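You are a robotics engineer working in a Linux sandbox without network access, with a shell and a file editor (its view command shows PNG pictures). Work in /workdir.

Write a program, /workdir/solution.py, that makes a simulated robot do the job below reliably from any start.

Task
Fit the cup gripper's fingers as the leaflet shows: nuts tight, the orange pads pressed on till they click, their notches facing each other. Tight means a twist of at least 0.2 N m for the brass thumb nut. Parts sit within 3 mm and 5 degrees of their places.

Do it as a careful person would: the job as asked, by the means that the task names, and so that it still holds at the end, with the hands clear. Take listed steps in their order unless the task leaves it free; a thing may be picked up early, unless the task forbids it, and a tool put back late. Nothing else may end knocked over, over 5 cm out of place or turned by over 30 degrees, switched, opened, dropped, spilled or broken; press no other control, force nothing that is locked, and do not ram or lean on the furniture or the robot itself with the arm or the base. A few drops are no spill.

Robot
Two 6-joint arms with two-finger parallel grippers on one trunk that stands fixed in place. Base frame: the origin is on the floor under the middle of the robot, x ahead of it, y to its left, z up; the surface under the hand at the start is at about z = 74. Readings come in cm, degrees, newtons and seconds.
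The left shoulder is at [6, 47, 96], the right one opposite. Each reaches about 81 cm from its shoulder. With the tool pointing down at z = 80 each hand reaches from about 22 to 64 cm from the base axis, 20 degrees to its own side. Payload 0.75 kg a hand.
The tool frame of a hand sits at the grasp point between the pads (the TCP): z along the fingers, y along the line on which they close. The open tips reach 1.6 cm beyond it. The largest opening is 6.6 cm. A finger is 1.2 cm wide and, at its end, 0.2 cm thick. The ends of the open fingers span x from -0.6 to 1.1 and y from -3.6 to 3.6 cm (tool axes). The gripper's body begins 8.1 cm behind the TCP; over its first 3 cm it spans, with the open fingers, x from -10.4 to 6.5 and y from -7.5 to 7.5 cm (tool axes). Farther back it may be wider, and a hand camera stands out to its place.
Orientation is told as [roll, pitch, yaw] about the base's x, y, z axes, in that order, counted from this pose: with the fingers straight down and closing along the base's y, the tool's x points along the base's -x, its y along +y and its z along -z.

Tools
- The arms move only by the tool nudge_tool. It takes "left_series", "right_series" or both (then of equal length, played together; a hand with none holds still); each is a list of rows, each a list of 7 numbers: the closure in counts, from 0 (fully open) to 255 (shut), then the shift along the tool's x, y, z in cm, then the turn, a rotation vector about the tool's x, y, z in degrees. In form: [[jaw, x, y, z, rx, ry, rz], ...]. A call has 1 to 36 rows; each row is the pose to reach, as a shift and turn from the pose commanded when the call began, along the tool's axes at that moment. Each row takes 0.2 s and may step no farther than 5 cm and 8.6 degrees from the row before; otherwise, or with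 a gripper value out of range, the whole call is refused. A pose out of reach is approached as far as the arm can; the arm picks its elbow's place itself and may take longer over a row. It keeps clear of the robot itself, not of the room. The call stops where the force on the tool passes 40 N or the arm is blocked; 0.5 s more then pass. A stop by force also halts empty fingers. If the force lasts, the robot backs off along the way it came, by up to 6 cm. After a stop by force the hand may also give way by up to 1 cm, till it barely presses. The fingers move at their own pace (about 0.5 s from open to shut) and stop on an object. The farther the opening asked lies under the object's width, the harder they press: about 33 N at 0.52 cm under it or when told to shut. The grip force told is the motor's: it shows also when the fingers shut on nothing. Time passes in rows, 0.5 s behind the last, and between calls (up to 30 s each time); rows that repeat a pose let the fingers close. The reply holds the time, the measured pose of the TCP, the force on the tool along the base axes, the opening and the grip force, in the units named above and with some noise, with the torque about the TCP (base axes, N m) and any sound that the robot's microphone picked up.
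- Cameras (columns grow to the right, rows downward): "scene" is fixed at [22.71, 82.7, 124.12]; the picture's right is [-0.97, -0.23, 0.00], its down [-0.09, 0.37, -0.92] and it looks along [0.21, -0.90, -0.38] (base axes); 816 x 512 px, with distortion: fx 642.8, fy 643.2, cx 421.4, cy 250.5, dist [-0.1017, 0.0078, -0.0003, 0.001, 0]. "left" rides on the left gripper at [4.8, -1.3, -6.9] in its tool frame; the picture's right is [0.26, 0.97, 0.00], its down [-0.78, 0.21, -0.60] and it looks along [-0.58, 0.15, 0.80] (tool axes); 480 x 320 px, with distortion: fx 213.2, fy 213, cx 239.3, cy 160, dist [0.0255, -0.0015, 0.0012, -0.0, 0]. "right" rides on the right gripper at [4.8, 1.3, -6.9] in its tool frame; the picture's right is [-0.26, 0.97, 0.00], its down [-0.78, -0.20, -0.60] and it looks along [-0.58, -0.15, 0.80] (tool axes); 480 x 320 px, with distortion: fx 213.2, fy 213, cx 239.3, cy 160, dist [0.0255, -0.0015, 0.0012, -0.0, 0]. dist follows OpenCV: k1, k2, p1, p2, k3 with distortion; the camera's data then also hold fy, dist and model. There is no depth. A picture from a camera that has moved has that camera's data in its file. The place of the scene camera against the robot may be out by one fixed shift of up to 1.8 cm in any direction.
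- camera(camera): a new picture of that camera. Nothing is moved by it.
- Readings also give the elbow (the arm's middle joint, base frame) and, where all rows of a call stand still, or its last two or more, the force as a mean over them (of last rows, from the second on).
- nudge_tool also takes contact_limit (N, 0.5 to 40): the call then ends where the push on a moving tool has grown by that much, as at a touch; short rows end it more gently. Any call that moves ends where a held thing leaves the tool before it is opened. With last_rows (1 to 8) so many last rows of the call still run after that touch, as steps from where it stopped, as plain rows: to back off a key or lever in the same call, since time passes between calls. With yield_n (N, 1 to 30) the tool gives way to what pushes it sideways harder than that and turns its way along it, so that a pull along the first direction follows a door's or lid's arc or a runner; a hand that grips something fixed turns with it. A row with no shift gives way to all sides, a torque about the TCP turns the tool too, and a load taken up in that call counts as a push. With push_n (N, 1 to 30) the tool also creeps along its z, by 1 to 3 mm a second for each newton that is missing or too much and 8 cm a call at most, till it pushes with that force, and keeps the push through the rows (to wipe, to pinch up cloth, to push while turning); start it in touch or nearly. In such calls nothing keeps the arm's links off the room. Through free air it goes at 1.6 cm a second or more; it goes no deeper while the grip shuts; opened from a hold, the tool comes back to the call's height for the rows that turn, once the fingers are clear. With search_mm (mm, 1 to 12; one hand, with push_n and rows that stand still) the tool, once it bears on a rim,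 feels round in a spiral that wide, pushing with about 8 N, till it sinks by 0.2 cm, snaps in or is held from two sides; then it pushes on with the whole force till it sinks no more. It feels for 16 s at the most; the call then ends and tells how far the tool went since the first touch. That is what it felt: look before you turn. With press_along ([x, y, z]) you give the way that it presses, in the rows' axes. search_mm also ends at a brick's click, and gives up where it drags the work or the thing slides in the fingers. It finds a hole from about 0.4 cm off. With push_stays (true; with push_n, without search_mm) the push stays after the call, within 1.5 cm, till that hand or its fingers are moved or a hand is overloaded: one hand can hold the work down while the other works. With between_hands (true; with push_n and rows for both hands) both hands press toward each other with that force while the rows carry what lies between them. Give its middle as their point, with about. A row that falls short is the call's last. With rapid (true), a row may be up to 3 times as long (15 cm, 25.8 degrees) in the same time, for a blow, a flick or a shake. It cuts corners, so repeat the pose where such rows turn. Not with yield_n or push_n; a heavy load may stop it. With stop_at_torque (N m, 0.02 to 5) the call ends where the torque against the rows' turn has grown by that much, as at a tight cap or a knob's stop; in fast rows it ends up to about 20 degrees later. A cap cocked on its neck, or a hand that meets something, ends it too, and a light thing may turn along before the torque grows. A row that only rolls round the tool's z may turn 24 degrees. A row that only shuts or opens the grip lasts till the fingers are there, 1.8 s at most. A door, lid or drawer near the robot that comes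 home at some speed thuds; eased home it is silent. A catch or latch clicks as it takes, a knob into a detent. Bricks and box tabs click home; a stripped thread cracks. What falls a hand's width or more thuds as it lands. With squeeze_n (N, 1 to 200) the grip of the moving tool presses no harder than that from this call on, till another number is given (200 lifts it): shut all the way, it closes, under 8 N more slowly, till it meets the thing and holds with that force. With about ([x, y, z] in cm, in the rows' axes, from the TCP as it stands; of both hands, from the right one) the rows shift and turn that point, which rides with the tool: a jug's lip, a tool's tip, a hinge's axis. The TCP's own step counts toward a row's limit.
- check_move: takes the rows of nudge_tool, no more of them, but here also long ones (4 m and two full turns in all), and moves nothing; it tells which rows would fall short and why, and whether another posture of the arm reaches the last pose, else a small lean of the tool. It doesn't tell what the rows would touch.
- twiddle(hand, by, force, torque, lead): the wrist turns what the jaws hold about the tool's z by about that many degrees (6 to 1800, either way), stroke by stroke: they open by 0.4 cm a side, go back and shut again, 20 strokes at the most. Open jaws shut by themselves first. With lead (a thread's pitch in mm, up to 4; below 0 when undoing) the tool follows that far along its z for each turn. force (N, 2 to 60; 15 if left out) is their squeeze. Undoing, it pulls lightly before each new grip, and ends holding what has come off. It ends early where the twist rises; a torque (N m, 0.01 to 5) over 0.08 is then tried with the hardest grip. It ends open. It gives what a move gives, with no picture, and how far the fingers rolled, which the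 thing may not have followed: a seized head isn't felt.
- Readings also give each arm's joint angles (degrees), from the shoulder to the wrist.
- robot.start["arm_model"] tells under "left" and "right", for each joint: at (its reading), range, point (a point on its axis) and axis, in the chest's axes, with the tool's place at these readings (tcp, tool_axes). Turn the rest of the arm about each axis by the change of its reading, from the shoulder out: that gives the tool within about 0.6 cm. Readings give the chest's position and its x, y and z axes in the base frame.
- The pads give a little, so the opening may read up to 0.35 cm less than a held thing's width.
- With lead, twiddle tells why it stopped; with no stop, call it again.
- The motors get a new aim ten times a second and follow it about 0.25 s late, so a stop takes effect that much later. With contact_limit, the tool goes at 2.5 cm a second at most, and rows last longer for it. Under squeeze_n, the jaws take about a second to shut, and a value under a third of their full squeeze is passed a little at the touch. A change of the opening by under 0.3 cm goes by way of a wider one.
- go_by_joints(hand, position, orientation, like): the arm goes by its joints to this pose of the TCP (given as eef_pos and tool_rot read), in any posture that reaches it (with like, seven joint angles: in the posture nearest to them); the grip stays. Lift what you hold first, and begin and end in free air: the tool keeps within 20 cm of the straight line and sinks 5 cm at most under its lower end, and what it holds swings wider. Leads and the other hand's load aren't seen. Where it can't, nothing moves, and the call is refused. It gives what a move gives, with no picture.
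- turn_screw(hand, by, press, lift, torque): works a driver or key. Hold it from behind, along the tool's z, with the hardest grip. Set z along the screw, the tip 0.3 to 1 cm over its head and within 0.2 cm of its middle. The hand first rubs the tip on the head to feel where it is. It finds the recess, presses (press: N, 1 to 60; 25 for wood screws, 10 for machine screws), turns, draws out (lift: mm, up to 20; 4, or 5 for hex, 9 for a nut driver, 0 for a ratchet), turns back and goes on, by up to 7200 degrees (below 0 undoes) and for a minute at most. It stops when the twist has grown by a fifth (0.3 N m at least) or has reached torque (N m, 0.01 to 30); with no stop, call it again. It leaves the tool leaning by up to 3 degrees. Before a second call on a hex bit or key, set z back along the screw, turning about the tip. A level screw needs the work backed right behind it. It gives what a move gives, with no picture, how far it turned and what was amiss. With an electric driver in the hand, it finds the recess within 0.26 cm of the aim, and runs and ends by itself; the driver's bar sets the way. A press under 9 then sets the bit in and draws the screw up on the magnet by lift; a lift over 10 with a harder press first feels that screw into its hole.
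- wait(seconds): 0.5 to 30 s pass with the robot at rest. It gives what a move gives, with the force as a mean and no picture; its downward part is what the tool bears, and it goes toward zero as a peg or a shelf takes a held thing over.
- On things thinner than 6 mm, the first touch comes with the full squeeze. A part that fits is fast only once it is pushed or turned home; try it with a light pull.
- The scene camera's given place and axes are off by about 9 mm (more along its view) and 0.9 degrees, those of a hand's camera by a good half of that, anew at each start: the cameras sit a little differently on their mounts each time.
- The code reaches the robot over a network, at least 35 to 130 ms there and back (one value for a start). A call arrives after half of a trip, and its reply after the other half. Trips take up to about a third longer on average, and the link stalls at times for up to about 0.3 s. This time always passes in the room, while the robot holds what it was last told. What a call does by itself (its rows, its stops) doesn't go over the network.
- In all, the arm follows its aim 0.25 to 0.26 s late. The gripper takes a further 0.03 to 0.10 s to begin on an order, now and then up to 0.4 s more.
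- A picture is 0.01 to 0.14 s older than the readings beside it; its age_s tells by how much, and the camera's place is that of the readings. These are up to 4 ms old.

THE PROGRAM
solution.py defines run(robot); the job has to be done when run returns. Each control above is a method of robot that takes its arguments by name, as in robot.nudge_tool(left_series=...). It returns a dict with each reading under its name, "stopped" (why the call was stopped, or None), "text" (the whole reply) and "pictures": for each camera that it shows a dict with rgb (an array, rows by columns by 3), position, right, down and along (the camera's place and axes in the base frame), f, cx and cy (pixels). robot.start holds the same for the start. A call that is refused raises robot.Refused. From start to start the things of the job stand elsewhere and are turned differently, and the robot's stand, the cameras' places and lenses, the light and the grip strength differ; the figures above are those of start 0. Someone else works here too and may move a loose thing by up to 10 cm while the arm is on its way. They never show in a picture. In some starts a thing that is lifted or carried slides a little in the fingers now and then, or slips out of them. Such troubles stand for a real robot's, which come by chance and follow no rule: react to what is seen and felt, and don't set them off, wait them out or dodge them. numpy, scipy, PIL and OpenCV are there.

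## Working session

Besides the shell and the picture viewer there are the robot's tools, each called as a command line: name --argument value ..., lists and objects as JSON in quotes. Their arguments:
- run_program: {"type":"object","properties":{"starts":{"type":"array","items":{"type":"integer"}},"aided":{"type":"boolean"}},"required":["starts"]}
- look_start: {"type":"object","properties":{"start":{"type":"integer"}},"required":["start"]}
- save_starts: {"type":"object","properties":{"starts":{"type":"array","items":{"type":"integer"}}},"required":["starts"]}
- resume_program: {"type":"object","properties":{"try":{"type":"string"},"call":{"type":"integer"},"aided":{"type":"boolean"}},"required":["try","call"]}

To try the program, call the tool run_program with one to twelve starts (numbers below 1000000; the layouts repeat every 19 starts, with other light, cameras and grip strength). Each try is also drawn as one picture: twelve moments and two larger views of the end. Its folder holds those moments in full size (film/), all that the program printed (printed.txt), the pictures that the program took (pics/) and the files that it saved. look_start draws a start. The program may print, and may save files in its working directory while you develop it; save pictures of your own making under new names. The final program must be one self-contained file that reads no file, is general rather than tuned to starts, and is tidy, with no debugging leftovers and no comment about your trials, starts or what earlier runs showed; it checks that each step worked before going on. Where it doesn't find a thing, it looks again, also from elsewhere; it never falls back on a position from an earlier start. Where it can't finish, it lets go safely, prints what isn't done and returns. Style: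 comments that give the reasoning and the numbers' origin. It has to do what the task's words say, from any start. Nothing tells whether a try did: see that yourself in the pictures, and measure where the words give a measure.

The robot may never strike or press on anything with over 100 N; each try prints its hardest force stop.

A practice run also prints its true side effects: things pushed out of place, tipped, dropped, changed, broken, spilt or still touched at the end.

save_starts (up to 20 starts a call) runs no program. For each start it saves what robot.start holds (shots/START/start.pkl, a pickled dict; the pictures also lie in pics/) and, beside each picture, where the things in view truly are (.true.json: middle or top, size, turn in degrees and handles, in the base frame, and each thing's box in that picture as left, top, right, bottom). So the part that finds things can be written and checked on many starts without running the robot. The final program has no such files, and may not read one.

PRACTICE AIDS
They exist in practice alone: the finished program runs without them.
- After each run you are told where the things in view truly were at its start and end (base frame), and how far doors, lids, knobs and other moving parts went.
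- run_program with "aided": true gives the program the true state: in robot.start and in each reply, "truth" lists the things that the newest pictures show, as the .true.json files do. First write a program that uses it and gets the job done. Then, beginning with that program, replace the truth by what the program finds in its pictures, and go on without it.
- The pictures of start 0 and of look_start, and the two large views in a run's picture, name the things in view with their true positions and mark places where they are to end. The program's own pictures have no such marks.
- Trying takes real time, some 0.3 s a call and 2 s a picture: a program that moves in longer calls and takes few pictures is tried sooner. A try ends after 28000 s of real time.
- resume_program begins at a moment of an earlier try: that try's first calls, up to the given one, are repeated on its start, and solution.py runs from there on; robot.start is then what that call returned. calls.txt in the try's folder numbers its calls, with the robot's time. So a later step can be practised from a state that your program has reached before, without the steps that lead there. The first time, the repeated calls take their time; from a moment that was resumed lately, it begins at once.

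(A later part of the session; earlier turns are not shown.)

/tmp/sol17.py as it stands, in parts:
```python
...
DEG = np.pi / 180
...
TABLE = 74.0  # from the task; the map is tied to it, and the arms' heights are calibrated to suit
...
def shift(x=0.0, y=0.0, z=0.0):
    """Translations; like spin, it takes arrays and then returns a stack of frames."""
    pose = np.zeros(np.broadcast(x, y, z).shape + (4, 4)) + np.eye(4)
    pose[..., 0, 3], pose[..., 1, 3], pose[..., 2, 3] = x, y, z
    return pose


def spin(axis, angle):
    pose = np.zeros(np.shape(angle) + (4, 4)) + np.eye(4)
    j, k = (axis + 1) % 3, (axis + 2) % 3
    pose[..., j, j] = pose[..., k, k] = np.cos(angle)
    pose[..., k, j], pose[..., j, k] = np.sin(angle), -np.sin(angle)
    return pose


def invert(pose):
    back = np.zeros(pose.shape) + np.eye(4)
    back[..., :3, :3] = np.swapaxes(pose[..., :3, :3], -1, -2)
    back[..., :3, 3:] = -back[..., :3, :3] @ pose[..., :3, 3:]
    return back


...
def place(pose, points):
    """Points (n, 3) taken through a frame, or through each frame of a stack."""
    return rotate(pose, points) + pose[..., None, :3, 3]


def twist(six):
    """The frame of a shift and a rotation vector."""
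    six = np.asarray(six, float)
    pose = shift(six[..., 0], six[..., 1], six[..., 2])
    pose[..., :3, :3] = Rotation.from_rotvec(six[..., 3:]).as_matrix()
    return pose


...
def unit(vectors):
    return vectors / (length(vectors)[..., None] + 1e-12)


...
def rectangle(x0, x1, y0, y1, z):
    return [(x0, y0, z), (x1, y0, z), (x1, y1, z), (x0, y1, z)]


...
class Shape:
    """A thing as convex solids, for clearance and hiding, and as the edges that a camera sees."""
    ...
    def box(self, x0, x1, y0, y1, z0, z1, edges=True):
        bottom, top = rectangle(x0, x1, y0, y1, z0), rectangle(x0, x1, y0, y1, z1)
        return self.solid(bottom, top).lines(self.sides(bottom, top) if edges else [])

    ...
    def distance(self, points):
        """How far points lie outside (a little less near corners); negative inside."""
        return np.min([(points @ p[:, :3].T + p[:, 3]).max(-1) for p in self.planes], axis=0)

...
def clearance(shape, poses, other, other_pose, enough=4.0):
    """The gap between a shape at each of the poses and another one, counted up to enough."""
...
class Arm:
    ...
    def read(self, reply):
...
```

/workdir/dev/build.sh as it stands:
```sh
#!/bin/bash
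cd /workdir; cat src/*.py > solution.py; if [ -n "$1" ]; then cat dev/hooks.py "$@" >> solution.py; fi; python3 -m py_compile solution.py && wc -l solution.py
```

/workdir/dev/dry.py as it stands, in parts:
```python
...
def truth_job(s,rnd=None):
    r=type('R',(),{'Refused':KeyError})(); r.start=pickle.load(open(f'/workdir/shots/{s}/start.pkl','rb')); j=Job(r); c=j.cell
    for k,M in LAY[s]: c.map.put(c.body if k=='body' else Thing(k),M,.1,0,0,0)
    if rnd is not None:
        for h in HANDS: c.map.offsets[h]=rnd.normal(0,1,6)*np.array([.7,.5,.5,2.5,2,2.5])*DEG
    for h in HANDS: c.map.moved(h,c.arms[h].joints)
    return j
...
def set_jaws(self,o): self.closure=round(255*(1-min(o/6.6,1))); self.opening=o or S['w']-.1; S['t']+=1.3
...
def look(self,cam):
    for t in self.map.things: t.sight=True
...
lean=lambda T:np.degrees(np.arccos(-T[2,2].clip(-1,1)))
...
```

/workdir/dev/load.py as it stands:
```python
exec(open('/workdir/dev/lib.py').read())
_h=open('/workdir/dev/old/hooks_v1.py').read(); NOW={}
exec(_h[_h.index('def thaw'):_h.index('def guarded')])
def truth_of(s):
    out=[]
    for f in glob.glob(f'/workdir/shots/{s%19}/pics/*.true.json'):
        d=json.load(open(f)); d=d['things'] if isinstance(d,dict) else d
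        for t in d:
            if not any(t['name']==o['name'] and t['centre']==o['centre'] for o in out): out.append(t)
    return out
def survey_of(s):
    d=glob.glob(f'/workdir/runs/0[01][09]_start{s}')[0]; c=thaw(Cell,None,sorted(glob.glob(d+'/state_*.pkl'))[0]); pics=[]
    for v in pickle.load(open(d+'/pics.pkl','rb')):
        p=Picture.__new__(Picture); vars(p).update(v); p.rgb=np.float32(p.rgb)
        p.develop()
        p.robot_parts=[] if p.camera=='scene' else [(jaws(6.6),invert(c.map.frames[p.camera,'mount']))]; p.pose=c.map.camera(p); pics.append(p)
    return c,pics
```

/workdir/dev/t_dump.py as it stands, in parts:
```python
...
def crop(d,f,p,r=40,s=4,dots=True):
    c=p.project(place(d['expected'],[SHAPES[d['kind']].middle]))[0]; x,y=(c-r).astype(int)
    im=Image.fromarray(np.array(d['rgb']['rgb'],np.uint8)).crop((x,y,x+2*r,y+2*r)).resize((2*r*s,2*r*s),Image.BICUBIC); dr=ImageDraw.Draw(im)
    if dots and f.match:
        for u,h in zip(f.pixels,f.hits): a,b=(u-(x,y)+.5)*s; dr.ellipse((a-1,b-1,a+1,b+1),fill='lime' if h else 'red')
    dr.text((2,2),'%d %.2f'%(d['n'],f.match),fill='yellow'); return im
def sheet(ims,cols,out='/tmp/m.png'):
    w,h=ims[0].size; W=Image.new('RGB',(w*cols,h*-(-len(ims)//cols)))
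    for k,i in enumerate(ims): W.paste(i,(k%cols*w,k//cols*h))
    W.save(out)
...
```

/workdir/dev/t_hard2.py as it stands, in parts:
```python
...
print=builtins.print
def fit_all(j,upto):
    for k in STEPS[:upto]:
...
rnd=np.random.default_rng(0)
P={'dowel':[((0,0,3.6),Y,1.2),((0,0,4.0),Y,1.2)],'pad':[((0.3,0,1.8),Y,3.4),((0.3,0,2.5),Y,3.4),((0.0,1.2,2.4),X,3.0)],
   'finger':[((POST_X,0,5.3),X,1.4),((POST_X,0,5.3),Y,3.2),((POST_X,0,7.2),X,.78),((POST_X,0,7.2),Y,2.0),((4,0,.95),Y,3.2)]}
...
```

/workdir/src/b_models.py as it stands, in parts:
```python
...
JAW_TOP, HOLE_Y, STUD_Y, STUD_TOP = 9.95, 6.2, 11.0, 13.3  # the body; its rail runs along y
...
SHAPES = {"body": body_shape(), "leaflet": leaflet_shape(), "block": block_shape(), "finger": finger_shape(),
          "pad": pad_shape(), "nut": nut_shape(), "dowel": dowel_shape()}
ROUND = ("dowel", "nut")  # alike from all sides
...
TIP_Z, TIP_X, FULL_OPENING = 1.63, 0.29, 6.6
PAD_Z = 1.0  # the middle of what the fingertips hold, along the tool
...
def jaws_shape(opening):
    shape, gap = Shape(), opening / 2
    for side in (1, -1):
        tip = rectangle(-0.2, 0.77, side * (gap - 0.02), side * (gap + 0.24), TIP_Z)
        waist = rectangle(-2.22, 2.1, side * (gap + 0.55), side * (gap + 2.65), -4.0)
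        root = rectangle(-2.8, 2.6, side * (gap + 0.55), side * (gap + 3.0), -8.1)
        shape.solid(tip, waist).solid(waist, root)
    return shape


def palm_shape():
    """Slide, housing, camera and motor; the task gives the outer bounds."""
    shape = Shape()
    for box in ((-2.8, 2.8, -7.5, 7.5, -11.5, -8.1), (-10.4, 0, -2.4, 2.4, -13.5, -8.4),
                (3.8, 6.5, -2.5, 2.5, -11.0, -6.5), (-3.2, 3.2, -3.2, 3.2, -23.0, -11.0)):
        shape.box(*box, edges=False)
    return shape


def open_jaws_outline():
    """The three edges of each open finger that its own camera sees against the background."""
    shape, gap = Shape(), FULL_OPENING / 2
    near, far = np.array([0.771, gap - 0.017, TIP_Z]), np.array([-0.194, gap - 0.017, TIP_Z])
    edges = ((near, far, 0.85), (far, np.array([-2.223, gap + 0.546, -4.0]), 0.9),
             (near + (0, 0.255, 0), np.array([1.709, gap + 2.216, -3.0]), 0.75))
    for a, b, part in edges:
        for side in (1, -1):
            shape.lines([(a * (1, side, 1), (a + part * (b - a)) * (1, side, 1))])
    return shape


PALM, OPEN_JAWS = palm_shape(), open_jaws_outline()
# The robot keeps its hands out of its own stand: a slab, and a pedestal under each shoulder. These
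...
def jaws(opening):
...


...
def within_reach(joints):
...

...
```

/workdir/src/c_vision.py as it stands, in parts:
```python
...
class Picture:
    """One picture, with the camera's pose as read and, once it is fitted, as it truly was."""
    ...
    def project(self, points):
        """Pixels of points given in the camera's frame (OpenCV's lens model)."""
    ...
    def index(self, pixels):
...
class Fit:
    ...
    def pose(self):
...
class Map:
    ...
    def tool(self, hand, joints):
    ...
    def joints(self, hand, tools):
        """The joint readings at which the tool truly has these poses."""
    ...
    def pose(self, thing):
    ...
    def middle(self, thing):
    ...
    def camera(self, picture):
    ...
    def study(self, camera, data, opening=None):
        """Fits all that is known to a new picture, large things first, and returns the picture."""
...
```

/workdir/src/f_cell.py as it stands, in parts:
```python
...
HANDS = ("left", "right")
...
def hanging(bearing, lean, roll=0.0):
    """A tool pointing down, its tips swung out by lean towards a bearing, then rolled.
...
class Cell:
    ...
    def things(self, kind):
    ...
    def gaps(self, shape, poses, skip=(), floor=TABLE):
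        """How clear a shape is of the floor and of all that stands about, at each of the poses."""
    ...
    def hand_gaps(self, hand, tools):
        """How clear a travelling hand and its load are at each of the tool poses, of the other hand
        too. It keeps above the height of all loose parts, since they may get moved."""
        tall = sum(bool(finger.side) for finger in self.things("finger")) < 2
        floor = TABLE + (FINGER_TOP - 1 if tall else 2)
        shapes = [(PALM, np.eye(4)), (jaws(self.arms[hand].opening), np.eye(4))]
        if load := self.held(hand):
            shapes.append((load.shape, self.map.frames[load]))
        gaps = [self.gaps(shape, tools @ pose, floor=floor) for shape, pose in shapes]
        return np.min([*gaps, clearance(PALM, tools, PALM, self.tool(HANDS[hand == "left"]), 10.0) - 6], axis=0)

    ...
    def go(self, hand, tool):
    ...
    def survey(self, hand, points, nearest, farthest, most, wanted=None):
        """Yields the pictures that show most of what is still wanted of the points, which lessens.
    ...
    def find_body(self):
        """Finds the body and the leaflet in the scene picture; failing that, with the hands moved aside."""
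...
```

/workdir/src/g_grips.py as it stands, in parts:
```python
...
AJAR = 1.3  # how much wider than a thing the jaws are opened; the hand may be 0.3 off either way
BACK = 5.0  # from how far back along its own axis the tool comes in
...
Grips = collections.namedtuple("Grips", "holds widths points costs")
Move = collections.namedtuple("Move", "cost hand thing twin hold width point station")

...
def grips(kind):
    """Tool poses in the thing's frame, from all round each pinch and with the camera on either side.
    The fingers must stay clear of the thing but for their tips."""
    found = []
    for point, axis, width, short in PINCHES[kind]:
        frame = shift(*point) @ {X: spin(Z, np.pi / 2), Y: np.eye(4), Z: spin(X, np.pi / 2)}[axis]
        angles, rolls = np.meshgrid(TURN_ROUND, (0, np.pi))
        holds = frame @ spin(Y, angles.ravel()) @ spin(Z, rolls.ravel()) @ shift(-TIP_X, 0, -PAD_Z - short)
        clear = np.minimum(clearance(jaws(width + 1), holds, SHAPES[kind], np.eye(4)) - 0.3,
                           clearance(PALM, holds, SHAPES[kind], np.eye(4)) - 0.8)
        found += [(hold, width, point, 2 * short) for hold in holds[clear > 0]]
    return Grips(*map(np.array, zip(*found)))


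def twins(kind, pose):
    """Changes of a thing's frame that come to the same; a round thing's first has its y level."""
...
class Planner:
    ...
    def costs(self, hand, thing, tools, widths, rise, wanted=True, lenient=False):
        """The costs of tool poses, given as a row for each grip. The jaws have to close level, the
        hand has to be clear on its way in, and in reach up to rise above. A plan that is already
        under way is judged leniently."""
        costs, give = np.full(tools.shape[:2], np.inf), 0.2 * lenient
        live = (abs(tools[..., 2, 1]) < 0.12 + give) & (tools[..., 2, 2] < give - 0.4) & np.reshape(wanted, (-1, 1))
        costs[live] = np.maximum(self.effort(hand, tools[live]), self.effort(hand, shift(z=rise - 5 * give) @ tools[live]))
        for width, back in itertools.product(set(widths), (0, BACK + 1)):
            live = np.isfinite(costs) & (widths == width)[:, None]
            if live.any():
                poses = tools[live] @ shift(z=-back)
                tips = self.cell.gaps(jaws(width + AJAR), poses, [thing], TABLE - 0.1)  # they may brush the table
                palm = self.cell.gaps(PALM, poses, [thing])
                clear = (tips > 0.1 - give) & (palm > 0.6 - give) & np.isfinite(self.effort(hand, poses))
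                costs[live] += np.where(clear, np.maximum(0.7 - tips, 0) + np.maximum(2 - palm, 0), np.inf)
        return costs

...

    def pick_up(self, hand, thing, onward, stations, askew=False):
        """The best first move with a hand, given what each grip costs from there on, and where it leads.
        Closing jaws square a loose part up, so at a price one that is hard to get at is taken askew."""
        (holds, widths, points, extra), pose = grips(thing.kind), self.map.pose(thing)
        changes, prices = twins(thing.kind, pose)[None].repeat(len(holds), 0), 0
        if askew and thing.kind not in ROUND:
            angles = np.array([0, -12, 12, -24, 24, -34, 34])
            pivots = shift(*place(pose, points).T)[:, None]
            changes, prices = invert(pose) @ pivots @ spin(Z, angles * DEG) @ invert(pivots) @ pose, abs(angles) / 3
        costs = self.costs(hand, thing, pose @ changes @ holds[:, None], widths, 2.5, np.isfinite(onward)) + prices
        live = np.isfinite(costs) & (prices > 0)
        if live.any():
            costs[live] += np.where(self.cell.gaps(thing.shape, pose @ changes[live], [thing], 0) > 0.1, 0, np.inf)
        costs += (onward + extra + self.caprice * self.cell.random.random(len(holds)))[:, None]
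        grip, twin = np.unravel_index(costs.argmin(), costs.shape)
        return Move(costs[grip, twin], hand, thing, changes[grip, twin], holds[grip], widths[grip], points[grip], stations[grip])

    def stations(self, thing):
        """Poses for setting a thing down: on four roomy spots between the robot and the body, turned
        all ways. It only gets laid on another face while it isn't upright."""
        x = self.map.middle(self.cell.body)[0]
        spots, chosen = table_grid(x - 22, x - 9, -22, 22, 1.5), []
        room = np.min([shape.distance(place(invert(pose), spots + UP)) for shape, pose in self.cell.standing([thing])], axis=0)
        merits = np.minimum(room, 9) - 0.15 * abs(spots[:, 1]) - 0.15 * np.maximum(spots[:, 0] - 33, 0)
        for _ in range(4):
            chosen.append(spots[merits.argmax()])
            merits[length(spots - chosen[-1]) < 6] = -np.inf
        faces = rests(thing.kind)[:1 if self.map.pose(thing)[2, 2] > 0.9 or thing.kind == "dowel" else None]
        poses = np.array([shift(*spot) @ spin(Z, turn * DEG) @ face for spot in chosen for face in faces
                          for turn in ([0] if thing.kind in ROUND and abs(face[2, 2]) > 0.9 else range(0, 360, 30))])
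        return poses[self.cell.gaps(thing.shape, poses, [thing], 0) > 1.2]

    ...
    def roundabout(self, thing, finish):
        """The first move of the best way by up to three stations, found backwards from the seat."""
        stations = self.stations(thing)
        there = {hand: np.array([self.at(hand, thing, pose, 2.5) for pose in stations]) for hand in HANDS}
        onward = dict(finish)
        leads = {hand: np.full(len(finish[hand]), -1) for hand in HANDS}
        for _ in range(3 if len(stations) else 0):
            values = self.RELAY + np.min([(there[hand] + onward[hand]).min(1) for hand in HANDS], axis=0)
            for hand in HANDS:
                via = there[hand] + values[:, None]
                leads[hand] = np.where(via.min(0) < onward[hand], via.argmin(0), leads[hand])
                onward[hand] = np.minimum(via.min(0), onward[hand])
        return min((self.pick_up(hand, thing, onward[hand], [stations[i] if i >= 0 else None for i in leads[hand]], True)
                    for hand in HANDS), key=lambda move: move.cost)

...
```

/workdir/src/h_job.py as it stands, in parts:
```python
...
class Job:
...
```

```bash
cd /workdir; cat > dev/t_hard3.py <<'E'
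exec(open('/workdir/dev/t_hard2.py').read().split("for s,kind,upto")[0])
for s,kind,upto in ((0,'pad',0),(7,'finger',0),(11,'dowel',0)):
    j=truth_job(s); c=j.cell; t=max(c.things(kind),key=lambda t:j.map.middle(t)[0]); pose=j.map.pose(t); print(s,j.map.middle(t),[(x.kind,j.map.pose(x)[:2,3]) for x in c.things('leaflet')])
    for pt,ax,w in P[kind]:
        n=200000; T=hanging(rnd.uniform(-np.pi,np.pi,n),np.arccos(rnd.uniform(.25,1,n)),rnd.uniform(-np.pi,np.pi,n))
        T=shift(*place(pose,[pt])[0])@T@shift(-TIP_X,0,-PAD_Z)
        mis=np.degrees(np.arcsin(abs(T[:,2,1])) if kind=='dowel' else np.arccos(abs(T[:,:3,1]@pose[:3,ax]).clip(0,1)))
        for h in HANDS:
            k=within_reach(j.map.joints(h,T)); A,m=T[k][:4000],mis[k][:4000]
            if not len(A): continue
            g=np.minimum(c.gaps(PALM,A,[t]),c.gaps(jaws(w+AJAR),A,[t],TABLE-.6)); row=[]
            for lim in (10,25,45,90):
                k=np.flatnonzero(m<lim)
                if len(k): i=k[g[k].argmax()]; row.append('<%d: gap %.1f lean %.0f brg %.0f tilt %.0f cam %.0f'%(lim,g[i],lean(A[i]),np.degrees(np.arctan2(A[i,1,2],A[i,0,2])),np.degrees(np.arcsin(A[i,2,1])),np.degrees(np.arctan2(A[i,1,0],A[i,0,0]))))
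            print(' ',pt[2],ax,h[0],len(A),' | '.join(row),flush=True)
E
OMP_NUM_THREADS=1 python3 dev/t_hard3.py
```

```text
0 [60.4  6.  75.5] [('leaflet', array([65.44, -3.1 ]))]
  1.8 1 l 4000 <10: gap -1.2 lean 29 brg -47 tilt -3 cam 139 | <25: gap 0.2 lean 38 brg -73 tilt -21 cam 149 | <45: gap 0.4 lean 42 brg -77 tilt 31 cam -18 | <90: gap 0.4 lean 49 brg -78 tilt -31 cam -132
  2.5 1 l 4000 <10: gap -1.2 lean 39 brg -35 tilt -7 cam 158 | <25: gap 0.5 lean 37 brg -72 tilt 23 cam -25 | <45: gap 0.6 lean 55 brg -77 tilt -39 cam 168 | <90: gap 0.7 lean 53 brg -78 tilt 48 cam -1
  2.4 0 l 4000 <45: gap 0.3 lean 53 brg -77 tilt -34 cam -136 | <90: gap 0.3 lean 50 brg -78 tilt 36 cam -16
7 [64.9  7.4 78. ] [('leaflet', array([70.69,  5.71]))]
  5.3 0 l 4000 <25: gap -0.8 lean 48 brg -32 tilt -14 cam 175 | <45: gap -0.8 lean 48 brg -32 tilt -14 cam 175 | <90: gap -0.8 lean 48 brg -32 tilt -14 cam 175
  5.3 1 l 4000 <45: gap -1.0 lean 54 brg -57 tilt -14 cam 151 | <90: gap -0.8 lean 46 brg -45 tilt -32 cam -168
  7.2 0 l 4000 <10: gap -1.3 lean 60 brg -9 tilt -2 cam 177 | <25: gap -0.7 lean 45 brg -22 tilt 23 cam 20 | <45: gap -0.3 lean 44 brg -50 tilt 38 cam 19 | <90: gap -0.2 lean 43 brg -38 tilt 23 cam 99
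  7.2 1 l 4000 <25: gap -0.6 lean 55 brg -59 tilt 15 cam 91 | <45: gap 0.0 lean 45 brg -49 tilt 16 cam 100 | <90: gap 0.0 lean 45 brg -49 tilt 16 cam 100
  0.95 1 l 4000 <25: gap -0.6 lean 54 brg -67 tilt 18 cam 78 | <45: gap -0.6 lean 50 brg -65 tilt 27 cam 67 | <90: gap -0.6 lean 42 brg -61 tilt -24 cam 165
11 [59.4 -6.8 76.2] [('leaflet', array([ 63.67, -20.27]))]
  3.6 1 r 4000 <10: gap 0.6 lean 38 brg 82 tilt 2 cam -101 | <25: gap 0.6 lean 23 brg 62 tilt -20 cam -4 | <45: gap 0.8 lean 35 brg 82 tilt -35 cam -6 | <90: gap 0.8 lean 35 brg 82 tilt -35 cam -6
  4.0 1 r 4000 <10: gap 0.9 lean 30 brg 75 tilt -4 cam -95 | <25: gap 0.9 lean 30 brg 75 tilt -4 cam -95 | <45: gap 0.9 lean 30 brg 75 tilt -4 cam -95 | <90: gap 0.9 lean 30 brg 75 tilt -4 cam -95
```

```bash
cd /workdir; cat > dev/x8.py <<'E'
def _run(robot):
    job=Job(robot); c=job.cell; c.find_body(); out=[]
    for hand in HANDS:
        tops=place(c.map.pose(c.body),[(x,y,JAW_TOP) for x in (-2,2) for y in (-12,-6,0,6,12)]); list(c.survey(hand,tops,18,26,2))
    c.go('left',shift(36,26,92)@hanging(0,0)); c.look('left')
    for op in (6.6,2.5):
        c.arms['left'].set_jaws(op)
        for roll,lean in ((0,0),(13+90,0),(13,0),(-77,0),(13,-35),(13+90,40)):
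            T=shift(36,26,92)@spin(Y,0)@hanging(-77*DEG if lean else 0,lean*DEG,(roll+(-77 if lean else 0))*DEG)
            if not within_reach(c.map.joints('left',T)): continue
            c.go('left',T); r=robot.camera(camera='scene'); c.map.study('scene',r['pictures']['scene'])
            out.append((r['pictures']['scene'],invert(c.map.frames['scene'])@c.tool('left'),c.arms['left'].opening))
    pickle.dump(out,open('hand.pkl','wb'))
E
dev/build.sh dev/x8.py
```

```text
1930 solution.py
```

run_program --starts '[13]' --aided true

```text
start 13: the program ran to its end; ended at 82 s after 39 calls; force stops 0; side effects: none; picture: runs/023_start13/film.png
truly, at the start (base frame, cm): steel dowel middle [54.0, 15.4, 76.2], turned 136.0 degrees; gripper finger middle [40.6, -33.0, 78.0], turned 147.0 degrees; steel dowel middle [26.0, 7.0, 76.2], turned -50.0 degrees; gripper finger middle [34.8, 9.3, 78.0], turned -156.0 degrees; brass thumb nut middle [34.5, -20.9, 74.8], turned -19.0 degrees; finger pad middle [35.6, -13.1, 75.5], turned -124.0 degrees; brass thumb nut middle [24.4, 11.8, 74.8], turned 88.0 degrees; finger pad middle [30.6, 25.3, 75.5], turned 7.0 degrees; dowel block middle [41.8, 19.5, 75.1], turned -90.0 degrees; leaflet middle [67.7, -12.7, 87.3], turned -95.0 degrees
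truly, at the end (base frame, cm): steel dowel middle [54.0, 15.4, 76.2], turned 136.0 degrees; gripper finger middle [40.6, -33.0, 78.0], turned 147.0 degrees; steel dowel middle [26.0, 7.0, 76.2], turned -50.0 degrees; gripper finger middle [34.8, 9.3, 78.0], turned -156.0 degrees; brass thumb nut middle [34.5, -20.9, 74.8], turned -19.0 degrees; finger pad middle [35.6, -13.1, 75.5], turned -124.0 degrees; brass thumb nut middle [24.4, 11.8, 74.8], turned 88.0 degrees; finger pad middle [30.6, 25.3, 75.5], turned 7.0 degrees; dowel block middle [41.8, 19.5, 75.1], turned -90.0 degrees; red coupler middle [44.4, 51.5, 74.9], turned 0.0 degrees; scrap tray middle [41.3, -58.0, 75.6], turned -90.0 degrees
```

```bash
cd /workdir; cat > dev/t_hand.py <<'E'
exec(open('/workdir/dev/t_dump.py').read().split("if __name__")[0])
H=pickle.load(open('/workdir/runs/023_start13/hand.pkl','rb')); ims=[]; s=2.4
for d,T,op in H:
    p=Picture('scene',d); c=p.project(place(T,[(0,0,-9)]))[0]; x,y=(c-(105,105)).astype(int)
    a=(np.array(d['rgb'])/255.)**.5*255
    im=Image.fromarray(np.uint8(a)).crop((x,y,x+210,y+210)).resize((504,504),Image.BICUBIC); dr=ImageDraw.Draw(im)
    for sh,col in ((PALM,'lime'),(jaws(op),'red')):
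        for u in (p.project(place(T,sh.wire))-(x,y)+.5)*s: dr.point(tuple(u),fill=col); dr.point(tuple(u+1),fill=col)
    ims.append(im)
print(len(ims)); n=len(ims)//2; sheet(ims[1:4]+ims[n+1:n+4],3)
E
python3 dev/t_hand.py
```

```text
12
```

View /tmp/m.png

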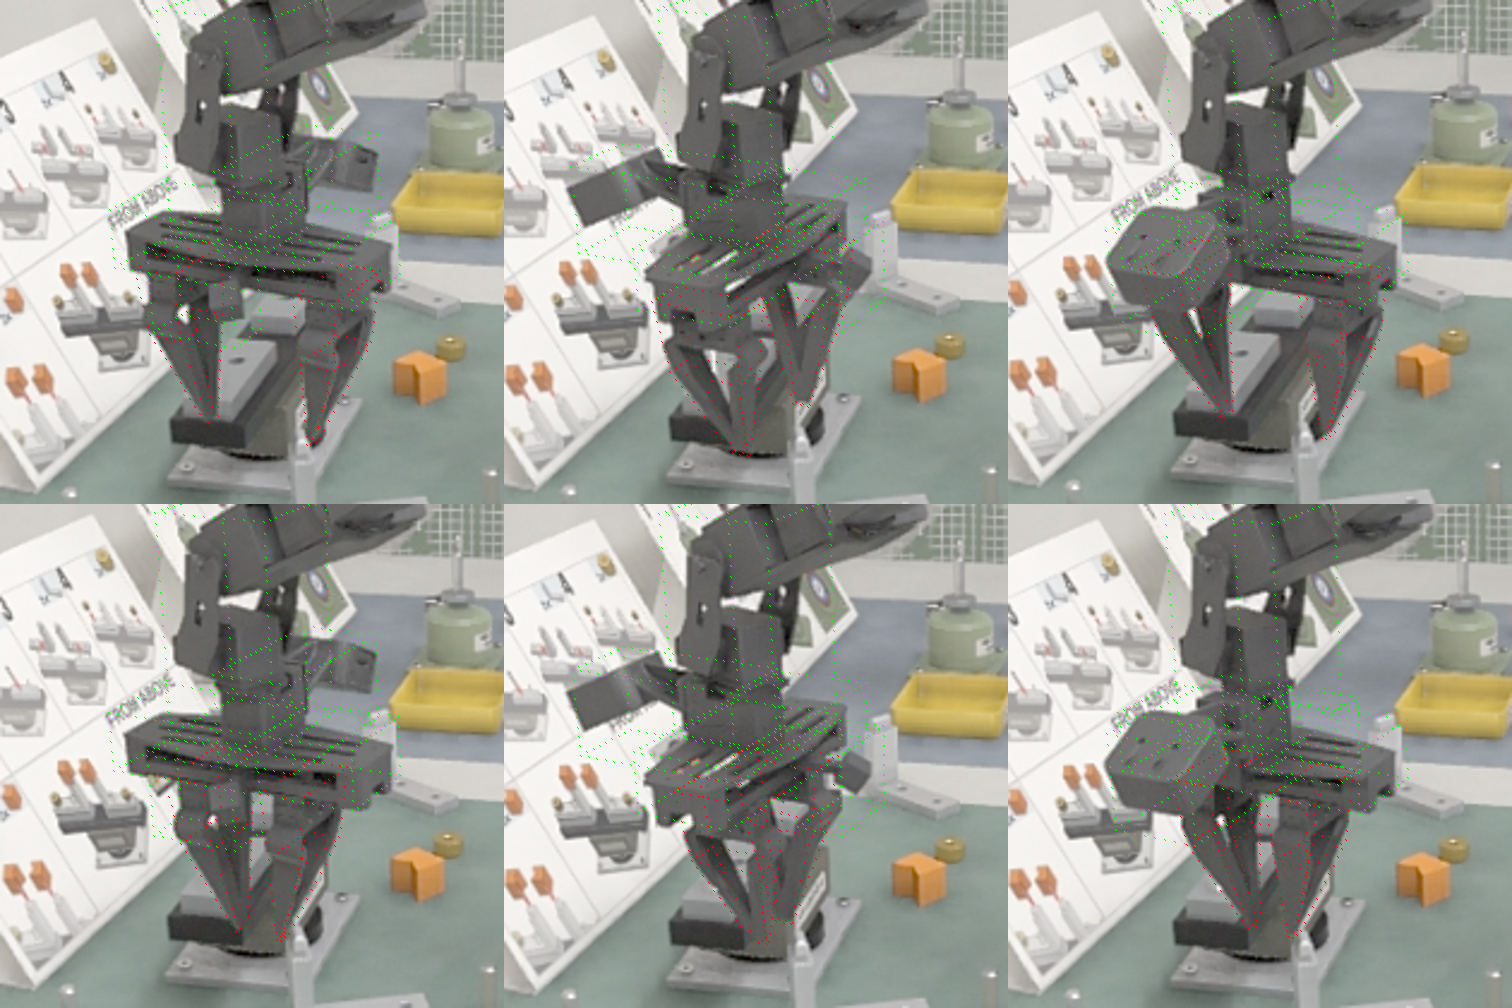

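```bash
cd /workdir; cat > dev/t_hand.py <<'E'
exec(open('/workdir/dev/t_dump.py').read().split("if __name__")[0])
H=pickle.load(open('/workdir/runs/023_start13/hand.pkl','rb')); ims=[]; s=3
B=Shape().box(-2.3,2.3,-7.5,7.5,-10.5,-8.1).box(4.3,6.5,-2.5,-0.3,-8.9,-6.5).box(-10.4,-5.5,-2.3,2.3,-14.5,-10.3).box(-5.5,2.4,-2,2,-14.5,-10.5).box(-3,3,-3,3,-23,-14.5)
for d,T,op in H:
    p=Picture('scene',d); c=p.project(place(T,[(-1,0,-8)]))[0]; x,y=(c-(90,90)).astype(int)
    a=(np.array(d['rgb'])/255.)**.5*255
    im=Image.fromarray(np.uint8(a)).crop((x,y,x+180,y+180)).resize((540,540),Image.BICUBIC); dr=ImageDraw.Draw(im)
    for sh,col in ((B,'lime'),(jaws(op),'red')):
        for cs in sh.corners:
            h=cv2.convexHull(np.float32((p.project(place(T,cs))-(x,y)+.5)*s))[:,0]; dr.polygon([tuple(u) for u in h],outline=col)
    ims.append(im)
sheet([ims[i] for i in (0,1,2,10,11,8)],3)
E
python3 dev/t_hand.py
```

```text
(no output)
```

View /tmp/m.png

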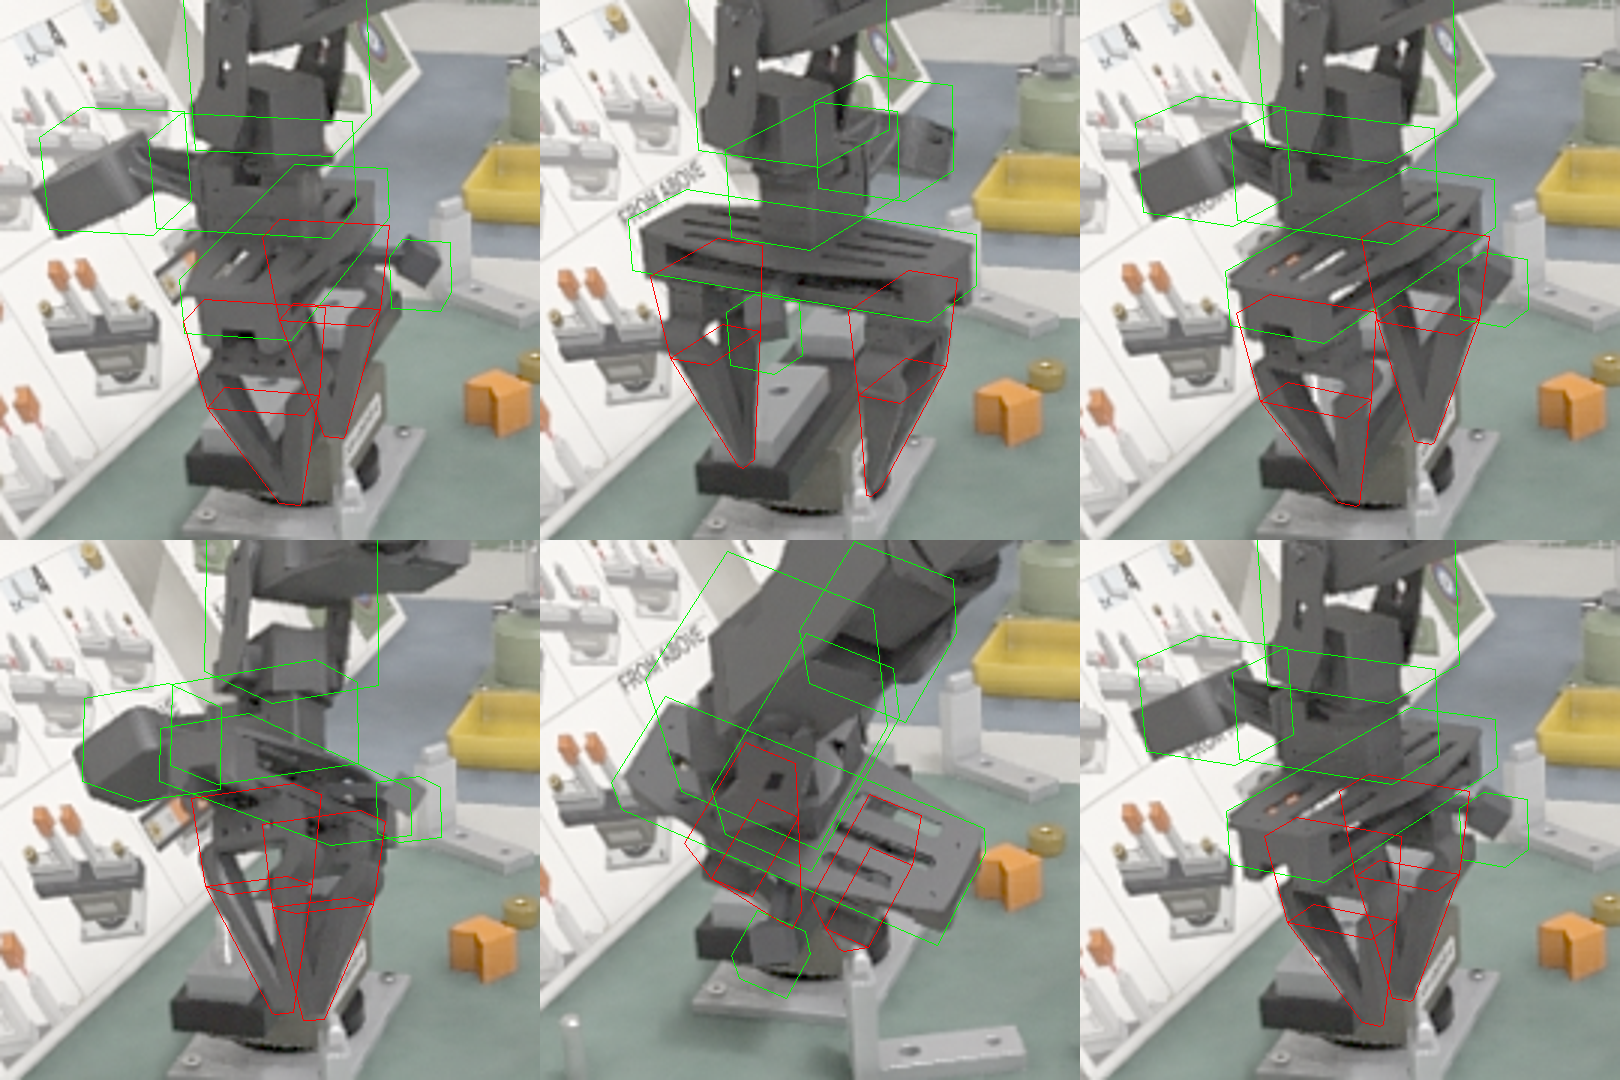

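```bash
cd /workdir; python3 - <<'E'
def sub(f,a,b,n=1):
    s=open(f).read(); assert s.count(a)>=1,(f,a); open(f,'w').write(s.replace(a,b) if n==0 else s.replace(a,b,n))
M='src/b_models.py'
s=open(M).read(); a=s.index('def palm_shape'); b=s.index('def open_jaws_outline')
s=s[:a]+'''def palm_shape(camera_y):
    """Slide, hand camera, housing with its bracket, and wrist; the task gives the outer bounds."""
    shape = Shape()
    for box in ((-2.2, 2.2, -7.5, 7.5, -10.5, -8.1), (4.3, 6.5, camera_y - 1.1, camera_y + 1.1, -8.9, -6.7),
                (-10.4, -5.5, -2.3, 2.3, -14.2, -9.5), (-5.5, 2.4, -2.0, 2.0, -14.5, -10.5), (-3.0, 3.0, -3.0, 3.0, -23.0, -14.5)):
        shape.box(*box, edges=False)
    return shape


'''+s[b:]
s=s.replace('PALM, OPEN_JAWS = palm_shape(), open_jaws_outline()','PALMS, OPEN_JAWS = {"left": palm_shape(-1.3), "right": palm_shape(1.3)}, open_jaws_outline()')
s=s.replace('rectangle(-2.8, 2.6, side * (gap + 0.55), side * (gap + 3.0), -8.1)','rectangle(-2.3, 2.2, side * (gap + 0.55), side * (gap + 2.9), -8.1)')
open(M,'w').write(s)
C='src/f_cell.py'
sub(C,'shapes = [(PALM, np.eye(4)),','other, shapes = HANDS[hand == "left"], [(PALMS[hand], np.eye(4)),')
sub(C,'clearance(PALM, tools, PALM, self.tool(HANDS[hand == "left"]), 10.0) - 6','clearance(PALMS[hand], tools, PALMS[other], self.tool(other), 10.0) - 6')
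G='src/g_grips.py'
sub(G,'''        clear = np.minimum(clearance(jaws(width + 1), holds, SHAPES[kind], np.eye(4)) - 0.3,
                           clearance(PALM, holds, SHAPES[kind], np.eye(4)) - 0.8)
''','''        clear = np.min([clearance(shape, holds, SHAPES[kind], np.eye(4)) - gap for shape, gap in
                        ((jaws(width + 1), 0.3), (PALMS["left"], 0.8), (PALMS["right"], 0.8))], axis=0)
''')
sub(G,'self.cell.gaps(PALM, poses','self.cell.gaps(PALMS[hand], poses')
E
sed -i 's/gaps(PALM,/gaps(PALMS[h],/' dev/t_hard2.py dev/t_hard3.py; sed -i "s/^for s,kind,upto in .*/for s,kind,upto in ((0,'pad',0),(0,'pad',3),(7,'finger',0),(7,'finger',1),(11,'dowel',0)):/; s/; pose=j.map.pose(t); print/; fit_all(j,upto); [j.map.things.remove(p) for p in c.things('pad') if upto==1]; pose=j.map.pose(t); print/" dev/t_hard3.py;  OMP_NUM_THREADS=1 python3 dev/t_hard3.py | sed 's/lean /L/g; s/brg /b/g; s/tilt /t/g; s/cam /c/g; s/gap //g'
```

```text
0 [60.4  6.  75.5] [('leaflet', array([65.44, -3.1 ]))]
  1.8 1 l 4000 <10: -0.6 L29 b-46 t-5 c146 | <25: 0.4 L38 b-73 t-21 c149 | <45: 0.6 L39 b-71 t25 c-23 | <90: 0.6 L39 b-71 t25 c-23
  2.5 1 l 4000 <10: -0.7 L34 b-43 t-6 c149 | <25: 0.8 L38 b-71 t24 c-24 | <45: 1.0 L37 b-74 t25 c-24 | <90: 1.0 L38 b-69 t-36 c-146
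  2.4 0 l 4000 <45: 0.9 L53 b-77 t-37 c-139 | <90: 0.9 L53 b-77 t-37 c-139
0 [60.4  6.  75.5] [('leaflet', array([65.44, -3.1 ]))]
  1.8 1 l 4000 <10: -0.8 L27 b-31 t1 c147 | <25: 0.1 L38 b-66 t24 c-18 | <45: 0.4 L44 b-75 t30 c-19 | <90: 0.5 L46 b-72 t-28 c-123
  2.5 1 l 4000 <10: -0.5 L34 b-49 t-10 c152 | <25: 0.5 L38 b-73 t24 c-23 | <45: 1.1 L40 b-74 t32 c-13 | <90: 1.1 L40 b-74 t32 c-13
  2.4 0 l 4000 <45: 0.9 L42 b-75 t-37 c-145 | <90: 0.9 L42 b-75 t-37 c-145
7 [64.9  7.4 78. ] [('leaflet', array([70.69,  5.71]))]
  5.3 0 l 4000 <25: -0.8 L46 b-28 t25 c17 | <45: -0.6 L50 b-53 t-45 c-158 | <90: -0.6 L50 b-53 t-45 c-158
  5.3 1 l 4000 <45: -0.8 L48 b-48 t-0 c132 | <90: -0.6 L45 b-42 t-35 c-159
  7.2 0 l 4000 <10: -0.7 L58 b-10 t7 c5 | <25: 0.3 L44 b-27 t-20 c-169 | <45: 0.5 L43 b-43 t-33 c-162 | <90: 0.5 L43 b-43 t-33 c-162
  7.2 1 l 4000 <25: 0.0 L50 b-56 t13 c98 | <45: 0.0 L50 b-56 t13 c98 | <90: 0.5 L44 b-25 t-19 c-168
  0.95 1 l 4000 <25: -0.5 L53 b-65 t18 c79 | <45: -0.5 L53 b-65 t18 c79 | <90: -0.3 L45 b-61 t-28 c171
7 [64.9  7.4 78. ] [('leaflet', array([70.69,  5.71]))]
  5.3 0 l 4000 <25: -0.8 L48 b-23 t14 c4 | <45: -0.6 L49 b-52 t-40 c-165 | <90: -0.6 L49 b-52 t-40 c-165
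  5.3 1 l 4000 <25: -1.2 L56 b-58 t-15 c-89 | <45: -0.8 L54 b-57 t-12 c148 | <90: -0.6 L51 b-54 t-47 c-156
  7.2 0 l 4000 <10: -1.6 L65 b-9 t-0 c172 | <25: 0.3 L45 b-25 t-19 c-169 | <45: 0.5 L44 b-49 t-37 c-161 | <90: 0.5 L44 b-49 t-37 c-161
  7.2 1 l 4000 <25: -0.9 L51 b-57 t15 c95 | <45: 0.0 L43 b-40 t21 c100 | <90: 0.4 L45 b-31 t-25 c-164
  0.95 1 l 4000 <25: -0.3 L56 b-67 t22 c70 | <45: -0.3 L48 b-61 t-27 c-110 | <90: -0.3 L41 b-65 t26 c-16
11 [59.4 -6.8 76.2] [('leaflet', array([ 63.67, -20.27]))]
  3.6 1 r 4000 <10: 0.8 L35 b81 t-2 c-95 | <25: 1.2 L25 b63 t-22 c1 | <45: 1.2 L25 b63 t-22 c1 | <90: 1.2 L25 b63 t-22 c1
  4.0 1 r 4000 <10: 1.2 L21 b33 t-7 c11 | <25: 1.5 L27 b65 t-24 c-4 | <45: 1.5 L27 b65 t-24 c-4 | <90: 1.5 L27 b65 t-24 c-4
```

```bash
cd /workdir; python3 - <<'E'
def sub(f,a,b,n=1):
    s=open(f).read(); assert s.count(a)>=1,(f,a); open(f,'w').write(s.replace(a,b) if n==0 else s.replace(a,b,n))
G='src/g_grips.py'
s=open(G).read(); a=s.index('    def pick_up('); b=s.index('    def stations(')
s=s[:a]+'''    def pick_up(self, hand, thing, onward, stations):
        """The best first move with a hand, given what each grip costs from there on, and where it leads."""
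        (holds, widths, points, extra), pose = grips(thing.kind), self.map.pose(thing)
        changes = twins(thing.kind, pose)
        costs = self.costs(hand, thing, pose @ changes[None] @ holds[:, None], widths, 2.5, np.isfinite(onward))
        costs += (onward + extra + self.caprice * self.cell.random.random(len(holds)))[:, None]
        grip, twin = np.unravel_index(costs.argmin(), costs.shape)
        return Move(costs[grip, twin], hand, thing, changes[twin], holds[grip], widths[grip], points[grip], stations[grip])

    def room(self, hand, thing, tools, opening):
        """The least gap that the hand has to other things, at each tool pose and on the way to it."""
        return np.min([self.cell.gaps(shape, poses, [thing], TABLE - 0.4) for shape in (jaws(opening), PALMS[hand])
                       for poses in (tools, tools @ shift(z=-2.5), tools @ shift(z=-BACK))], axis=0)

    def askew(self, hand, thing, point, axis, width):
        """The roomiest grip near a pinch, its jaws up to 35 degrees out of square. Many are drawn
        at random, and the best ones varied further."""
        pose, random, opening = self.map.pose(thing), self.cell.random, min(width + 1.5 * AJAR, FULL_OPENING)
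        holds = invert(pose) @ hanging(*random.uniform((-np.pi, 0, -np.pi), (np.pi, 65 * DEG, np.pi), (100000, 3)).T)
        holds[:, :3, 3] = point
        for step in (0.0, 0.3, 0.15, 0.08):
            holds = np.vstack([holds, *holds @ twist(random.normal(0, step, (20 * (step > 0), 1, 6)) * (1, 0, 1, 0.3, 0.3, 0.3))])
            closing, tools = holds[:, :3, 1], pose @ holds @ shift(-TIP_X, 0, -PAD_Z)
            squares = unit(closing * (1, 1, 0)) if thing.kind in ROUND else np.sign(closing) * np.eye(3)[axis]
            cosines = (closing * squares).sum(1)
            live = np.flatnonzero((cosines > np.cos(35 * DEG)) & within_reach(self.map.joints(hand, tools)))[:3000]
            # Both fingertips have to come to lie well on the part, and pass it when open.
            across = (width / 2 - 0.3) / cosines[live, None] * closing[live]
            live = live[np.max([thing.shape.distance(holds[live, :3, 3] + way) for way in (across, -across)], axis=0) < -0.22]
            live = live[clearance(jaws(opening), tools[live], thing.shape, pose) > 0.25]
            if not len(live):
                return Move(np.inf, *[None] * 7)
            rooms = self.room(hand, thing, tools[live], opening)
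            costs = np.where(rooms > 0.2, 0, 100) - np.minimum(rooms, 1.2) + np.arccos(cosines[live].clip(0, 1))
            best, holds = live[costs.argmin()], (kept := holds)[live[np.argsort(costs)[:30]]]
        return Move(costs.min() if costs.min() < 50 else np.inf, hand, thing, np.eye(4), invert(pose) @ tools[best], width,
                    kept[best, :3, 3], self.stations(thing), np.cross(squares[best], closing[best]))

'''+s[b:]
s=s.replace('''self.pick_up(hand, thing, onward[hand], [stations[i] if i >= 0 else None for i in leads[hand]], True)''','''self.pick_up(hand, thing, onward[hand], [stations[[i]] if i >= 0 else None for i in leads[hand]])''')
s=s.replace('''"cost hand thing twin hold width point station")''','''"cost hand thing twin hold width point stations skew", defaults=[np.zeros(3)])''')
open(G,'w').write(s)
E
cat > dev/t_hard4.py <<'E'
exec(open('/workdir/dev/t_hard2.py').read().split("for s,kind,upto")[0])
P['finger']=P['finger'][:4]+[((3.5,0,.95),Y,3.2)]; P['pad']=[P['pad'][0],((0.0,1.3,1.8),X,3.0),((0.0,-1.3,1.8),X,3.0)]; P['dowel']=P['dowel'][:1]
for s,kind,upto in ((0,'pad',0),(0,'pad',3),(7,'finger',1),(11,'dowel',0),(4,'pad',3),(12,'pad',3)):
    j=truth_job(s); c=j.cell; t=max(c.things(kind),key=lambda t:j.map.middle(t)[0]); fit_all(j,upto); pose=j.map.pose(t); t0=time.time(); print(s,kind,upto)
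    for pt,ax,w in P[kind]:
        for h in HANDS:
            m=j.planner.askew(h,t,pt,ax,w)
            if m.hand: A=pose@m.hold; print('  ',pt,ax,h[0],'cost %.2f room %.2f at0 %.2f lean %.0f tilt %.0f'%(m.cost,j.planner.room(h,t,A[None],w+1.5*AJAR)[0],c.gaps(PALMS[h],A[None],[t])[0],lean(A),np.degrees(np.arcsin(A[2,1]))),m.point,np.degrees(m.skew).round())
    print('  cpu %.0f'%(time.time()-t0))
E
OMP_NUM_THREADS=1 python3 dev/t_hard4.py
```

```text
0 pad 0Traceback (most recent call last):
  File "/workdir/dev/t_hard4.py", line 7, in <module>
    m=j.planner.askew(h,t,pt,ax,w)
  File "/workdir/src/g_grips.py", line 109, in askew
    holds = np.vstack([holds, *holds @ twist(random.normal(0, step, (20 * (step > 0), 1, 6)) * (1, 0, 1, 0.3, 0.3, 0.3))])
                                       ~~~~~^^^^^^^^^^^^^^^^^^^^^^^^^^^^^^^^^^^^^^^^^^^^^^^^^^^^^^^^^^^^^^^^^^^^^^^^^^^^
  File "/workdir/src/a_geometry.py", line 60, in twist
    pose[..., :3, :3] = Rotation.from_rotvec(six[..., 3:]).as_matrix()
                        ~~~~~~~~~~~~~~~~~~~~^^^^^^^^^^^^^^
  File "scipy/spatial/transform/_rotation.pyx", line 1280, in scipy.spatial.transform._rotation.Rotation.from_rotvec
ValueError: Expected `rot_vec` to have shape (3,) or (N, 3), got (0, 1, 3)
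```

```bash
cd /workdir; python3 - <<'E'
G='src/g_grips.py'
s=open(G).read(); a=s.index('    def askew('); b=s.index('    def stations(')
s=s[:a]+'''    def askew(self, hand, thing, point, axis, width):
        """The roomiest grip near a pinch with the jaws up to 35 degrees out of square; it takes the
        part to a station. Many grips are drawn at random, and the best ones varied further."""
        pose, random, opening = self.map.pose(thing), self.cell.random, min(width + 1.5 * AJAR, FULL_OPENING)
        pinches = invert(pose) @ hanging(*random.uniform((-np.pi, 0, -np.pi), (np.pi, 65 * DEG, np.pi), (100000, 3)).T)
        pinches[:, :3, 3], move = point, Move(np.inf, *[None] * 7)
        for step in (0.3, 0.2, 0.1, 0.05):
            points, closing, holds = pinches[:, :3, 3], pinches[:, :3, 1], pinches @ shift(-TIP_X, 0, -PAD_Z)
            square = unit(closing * (1, 1, 0)) if thing.kind in ROUND else np.sign(closing) * np.eye(3)[axis]
            skew = np.arccos((closing * square).sum(1).clip(0, 1))
            live = np.flatnonzero((skew < 35 * DEG) & within_reach(self.map.joints(hand, pose @ holds)))[:3000]
            # Both fingertips have to pass the part when open, and to come to lie well on it when shut.
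            across = (width / 2 - 0.3) / np.cos(skew[live, None]) * closing[live]
            live = live[np.maximum(*[thing.shape.distance(points[live] + way) for way in (across, -across)]) < -0.22]
            live = live[clearance(jaws(opening), holds[live], thing.shape, np.eye(4)) > 0.25]
            if not len(live):
                break
            room = self.room(hand, thing, pose @ holds[live], opening)
            costs = skew[live] - np.minimum(room, 1.2) + 10 * (room < 0.2)
            best, live = live[costs.argmin()], live[np.argsort(costs)[:30]]
            if costs.min() < 5:
                move = Move(costs.min(), hand, thing, np.eye(4), holds[best], width, points[best], self.stations(thing),
                            skew[best] * unit(np.cross(square[best], closing[best])))
            jitter = random.normal(0, step, (20 * len(live), 6)) * (1, 0, 1, 0.3, 0.3, 0.3)
            pinches = np.vstack([pinches[live], pinches[live.repeat(20)] @ twist(jitter)])
        return move

'''+s[b:]
open(G,'w').write(s)
E
OMP_NUM_THREADS=1 python3 dev/t_hard4.py
```

```text
0 pad 0
   (0.3, 0, 1.8) 1 l cost -0.44 room 0.78 at0 0.82 lean 33 tilt 19 [-0.03 -0.07  2.11] [19.  0. -4.]
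   (0.0, -1.3, 1.8) 0 l cost -0.06 room 0.53 at0 0.84 lean 33 tilt -25 [ 0.07 -1.15  1.97] [ 0. 25.  9.]
  cpu 29
0 pad 3
   (0.3, 0, 1.8) 1 l cost -0.24 room 0.61 at0 0.70 lean 33 tilt 21 [ 0.12 -0.06  2.  ] [21.  0. -1.]
   (0.0, -1.3, 1.8) 0 l cost -0.05 room 0.50 at0 0.69 lean 28 tilt -26 [ 0.07 -1.37  1.93] [ 0. 26.  0.]
  cpu 38
7 finger 1
   (-4.17, 0, 7.2) 0 l cost -0.04 room 0.46 at0 0.46 lean 43 tilt -23 [-4.13 -0.16  7.36] [ 0. 23. -5.]
  cpu 20
11 dowel 0
   (0, 0, 3.6) 1 r cost -1.01 room 1.21 at0 1.21 lean 20 tilt -11 [-0.04  0.11  3.73] [-6.  9.  0.]
  cpu 24
4 pad 3
   (0.3, 0, 1.8) 1 r cost -0.54 room 1.05 at0 0.74 lean 57 tilt -6 [0.43 0.06 1.96] [ 7.  0. 28.]
  cpu 44
12 pad 3
   (0.3, 0, 1.8) 1 r cost -0.78 room 1.20 at0 0.83 lean 56 tilt -0 [ 0.27 -0.01  1.67] [-0.  0. 24.]
   (0.0, 1.3, 1.8) 0 r cost -1.17 room 1.22 at0 0.85 lean 56 tilt 0 [0.01 1.37 1.64] [0. 0. 1.]
   (0.0, -1.3, 1.8) 0 r cost -1.20 room 1.48 at0 2.91 lean 33 tilt 0 [ 0.01 -1.47  1.87] [ 0.  0. -0.]
  cpu 51
```

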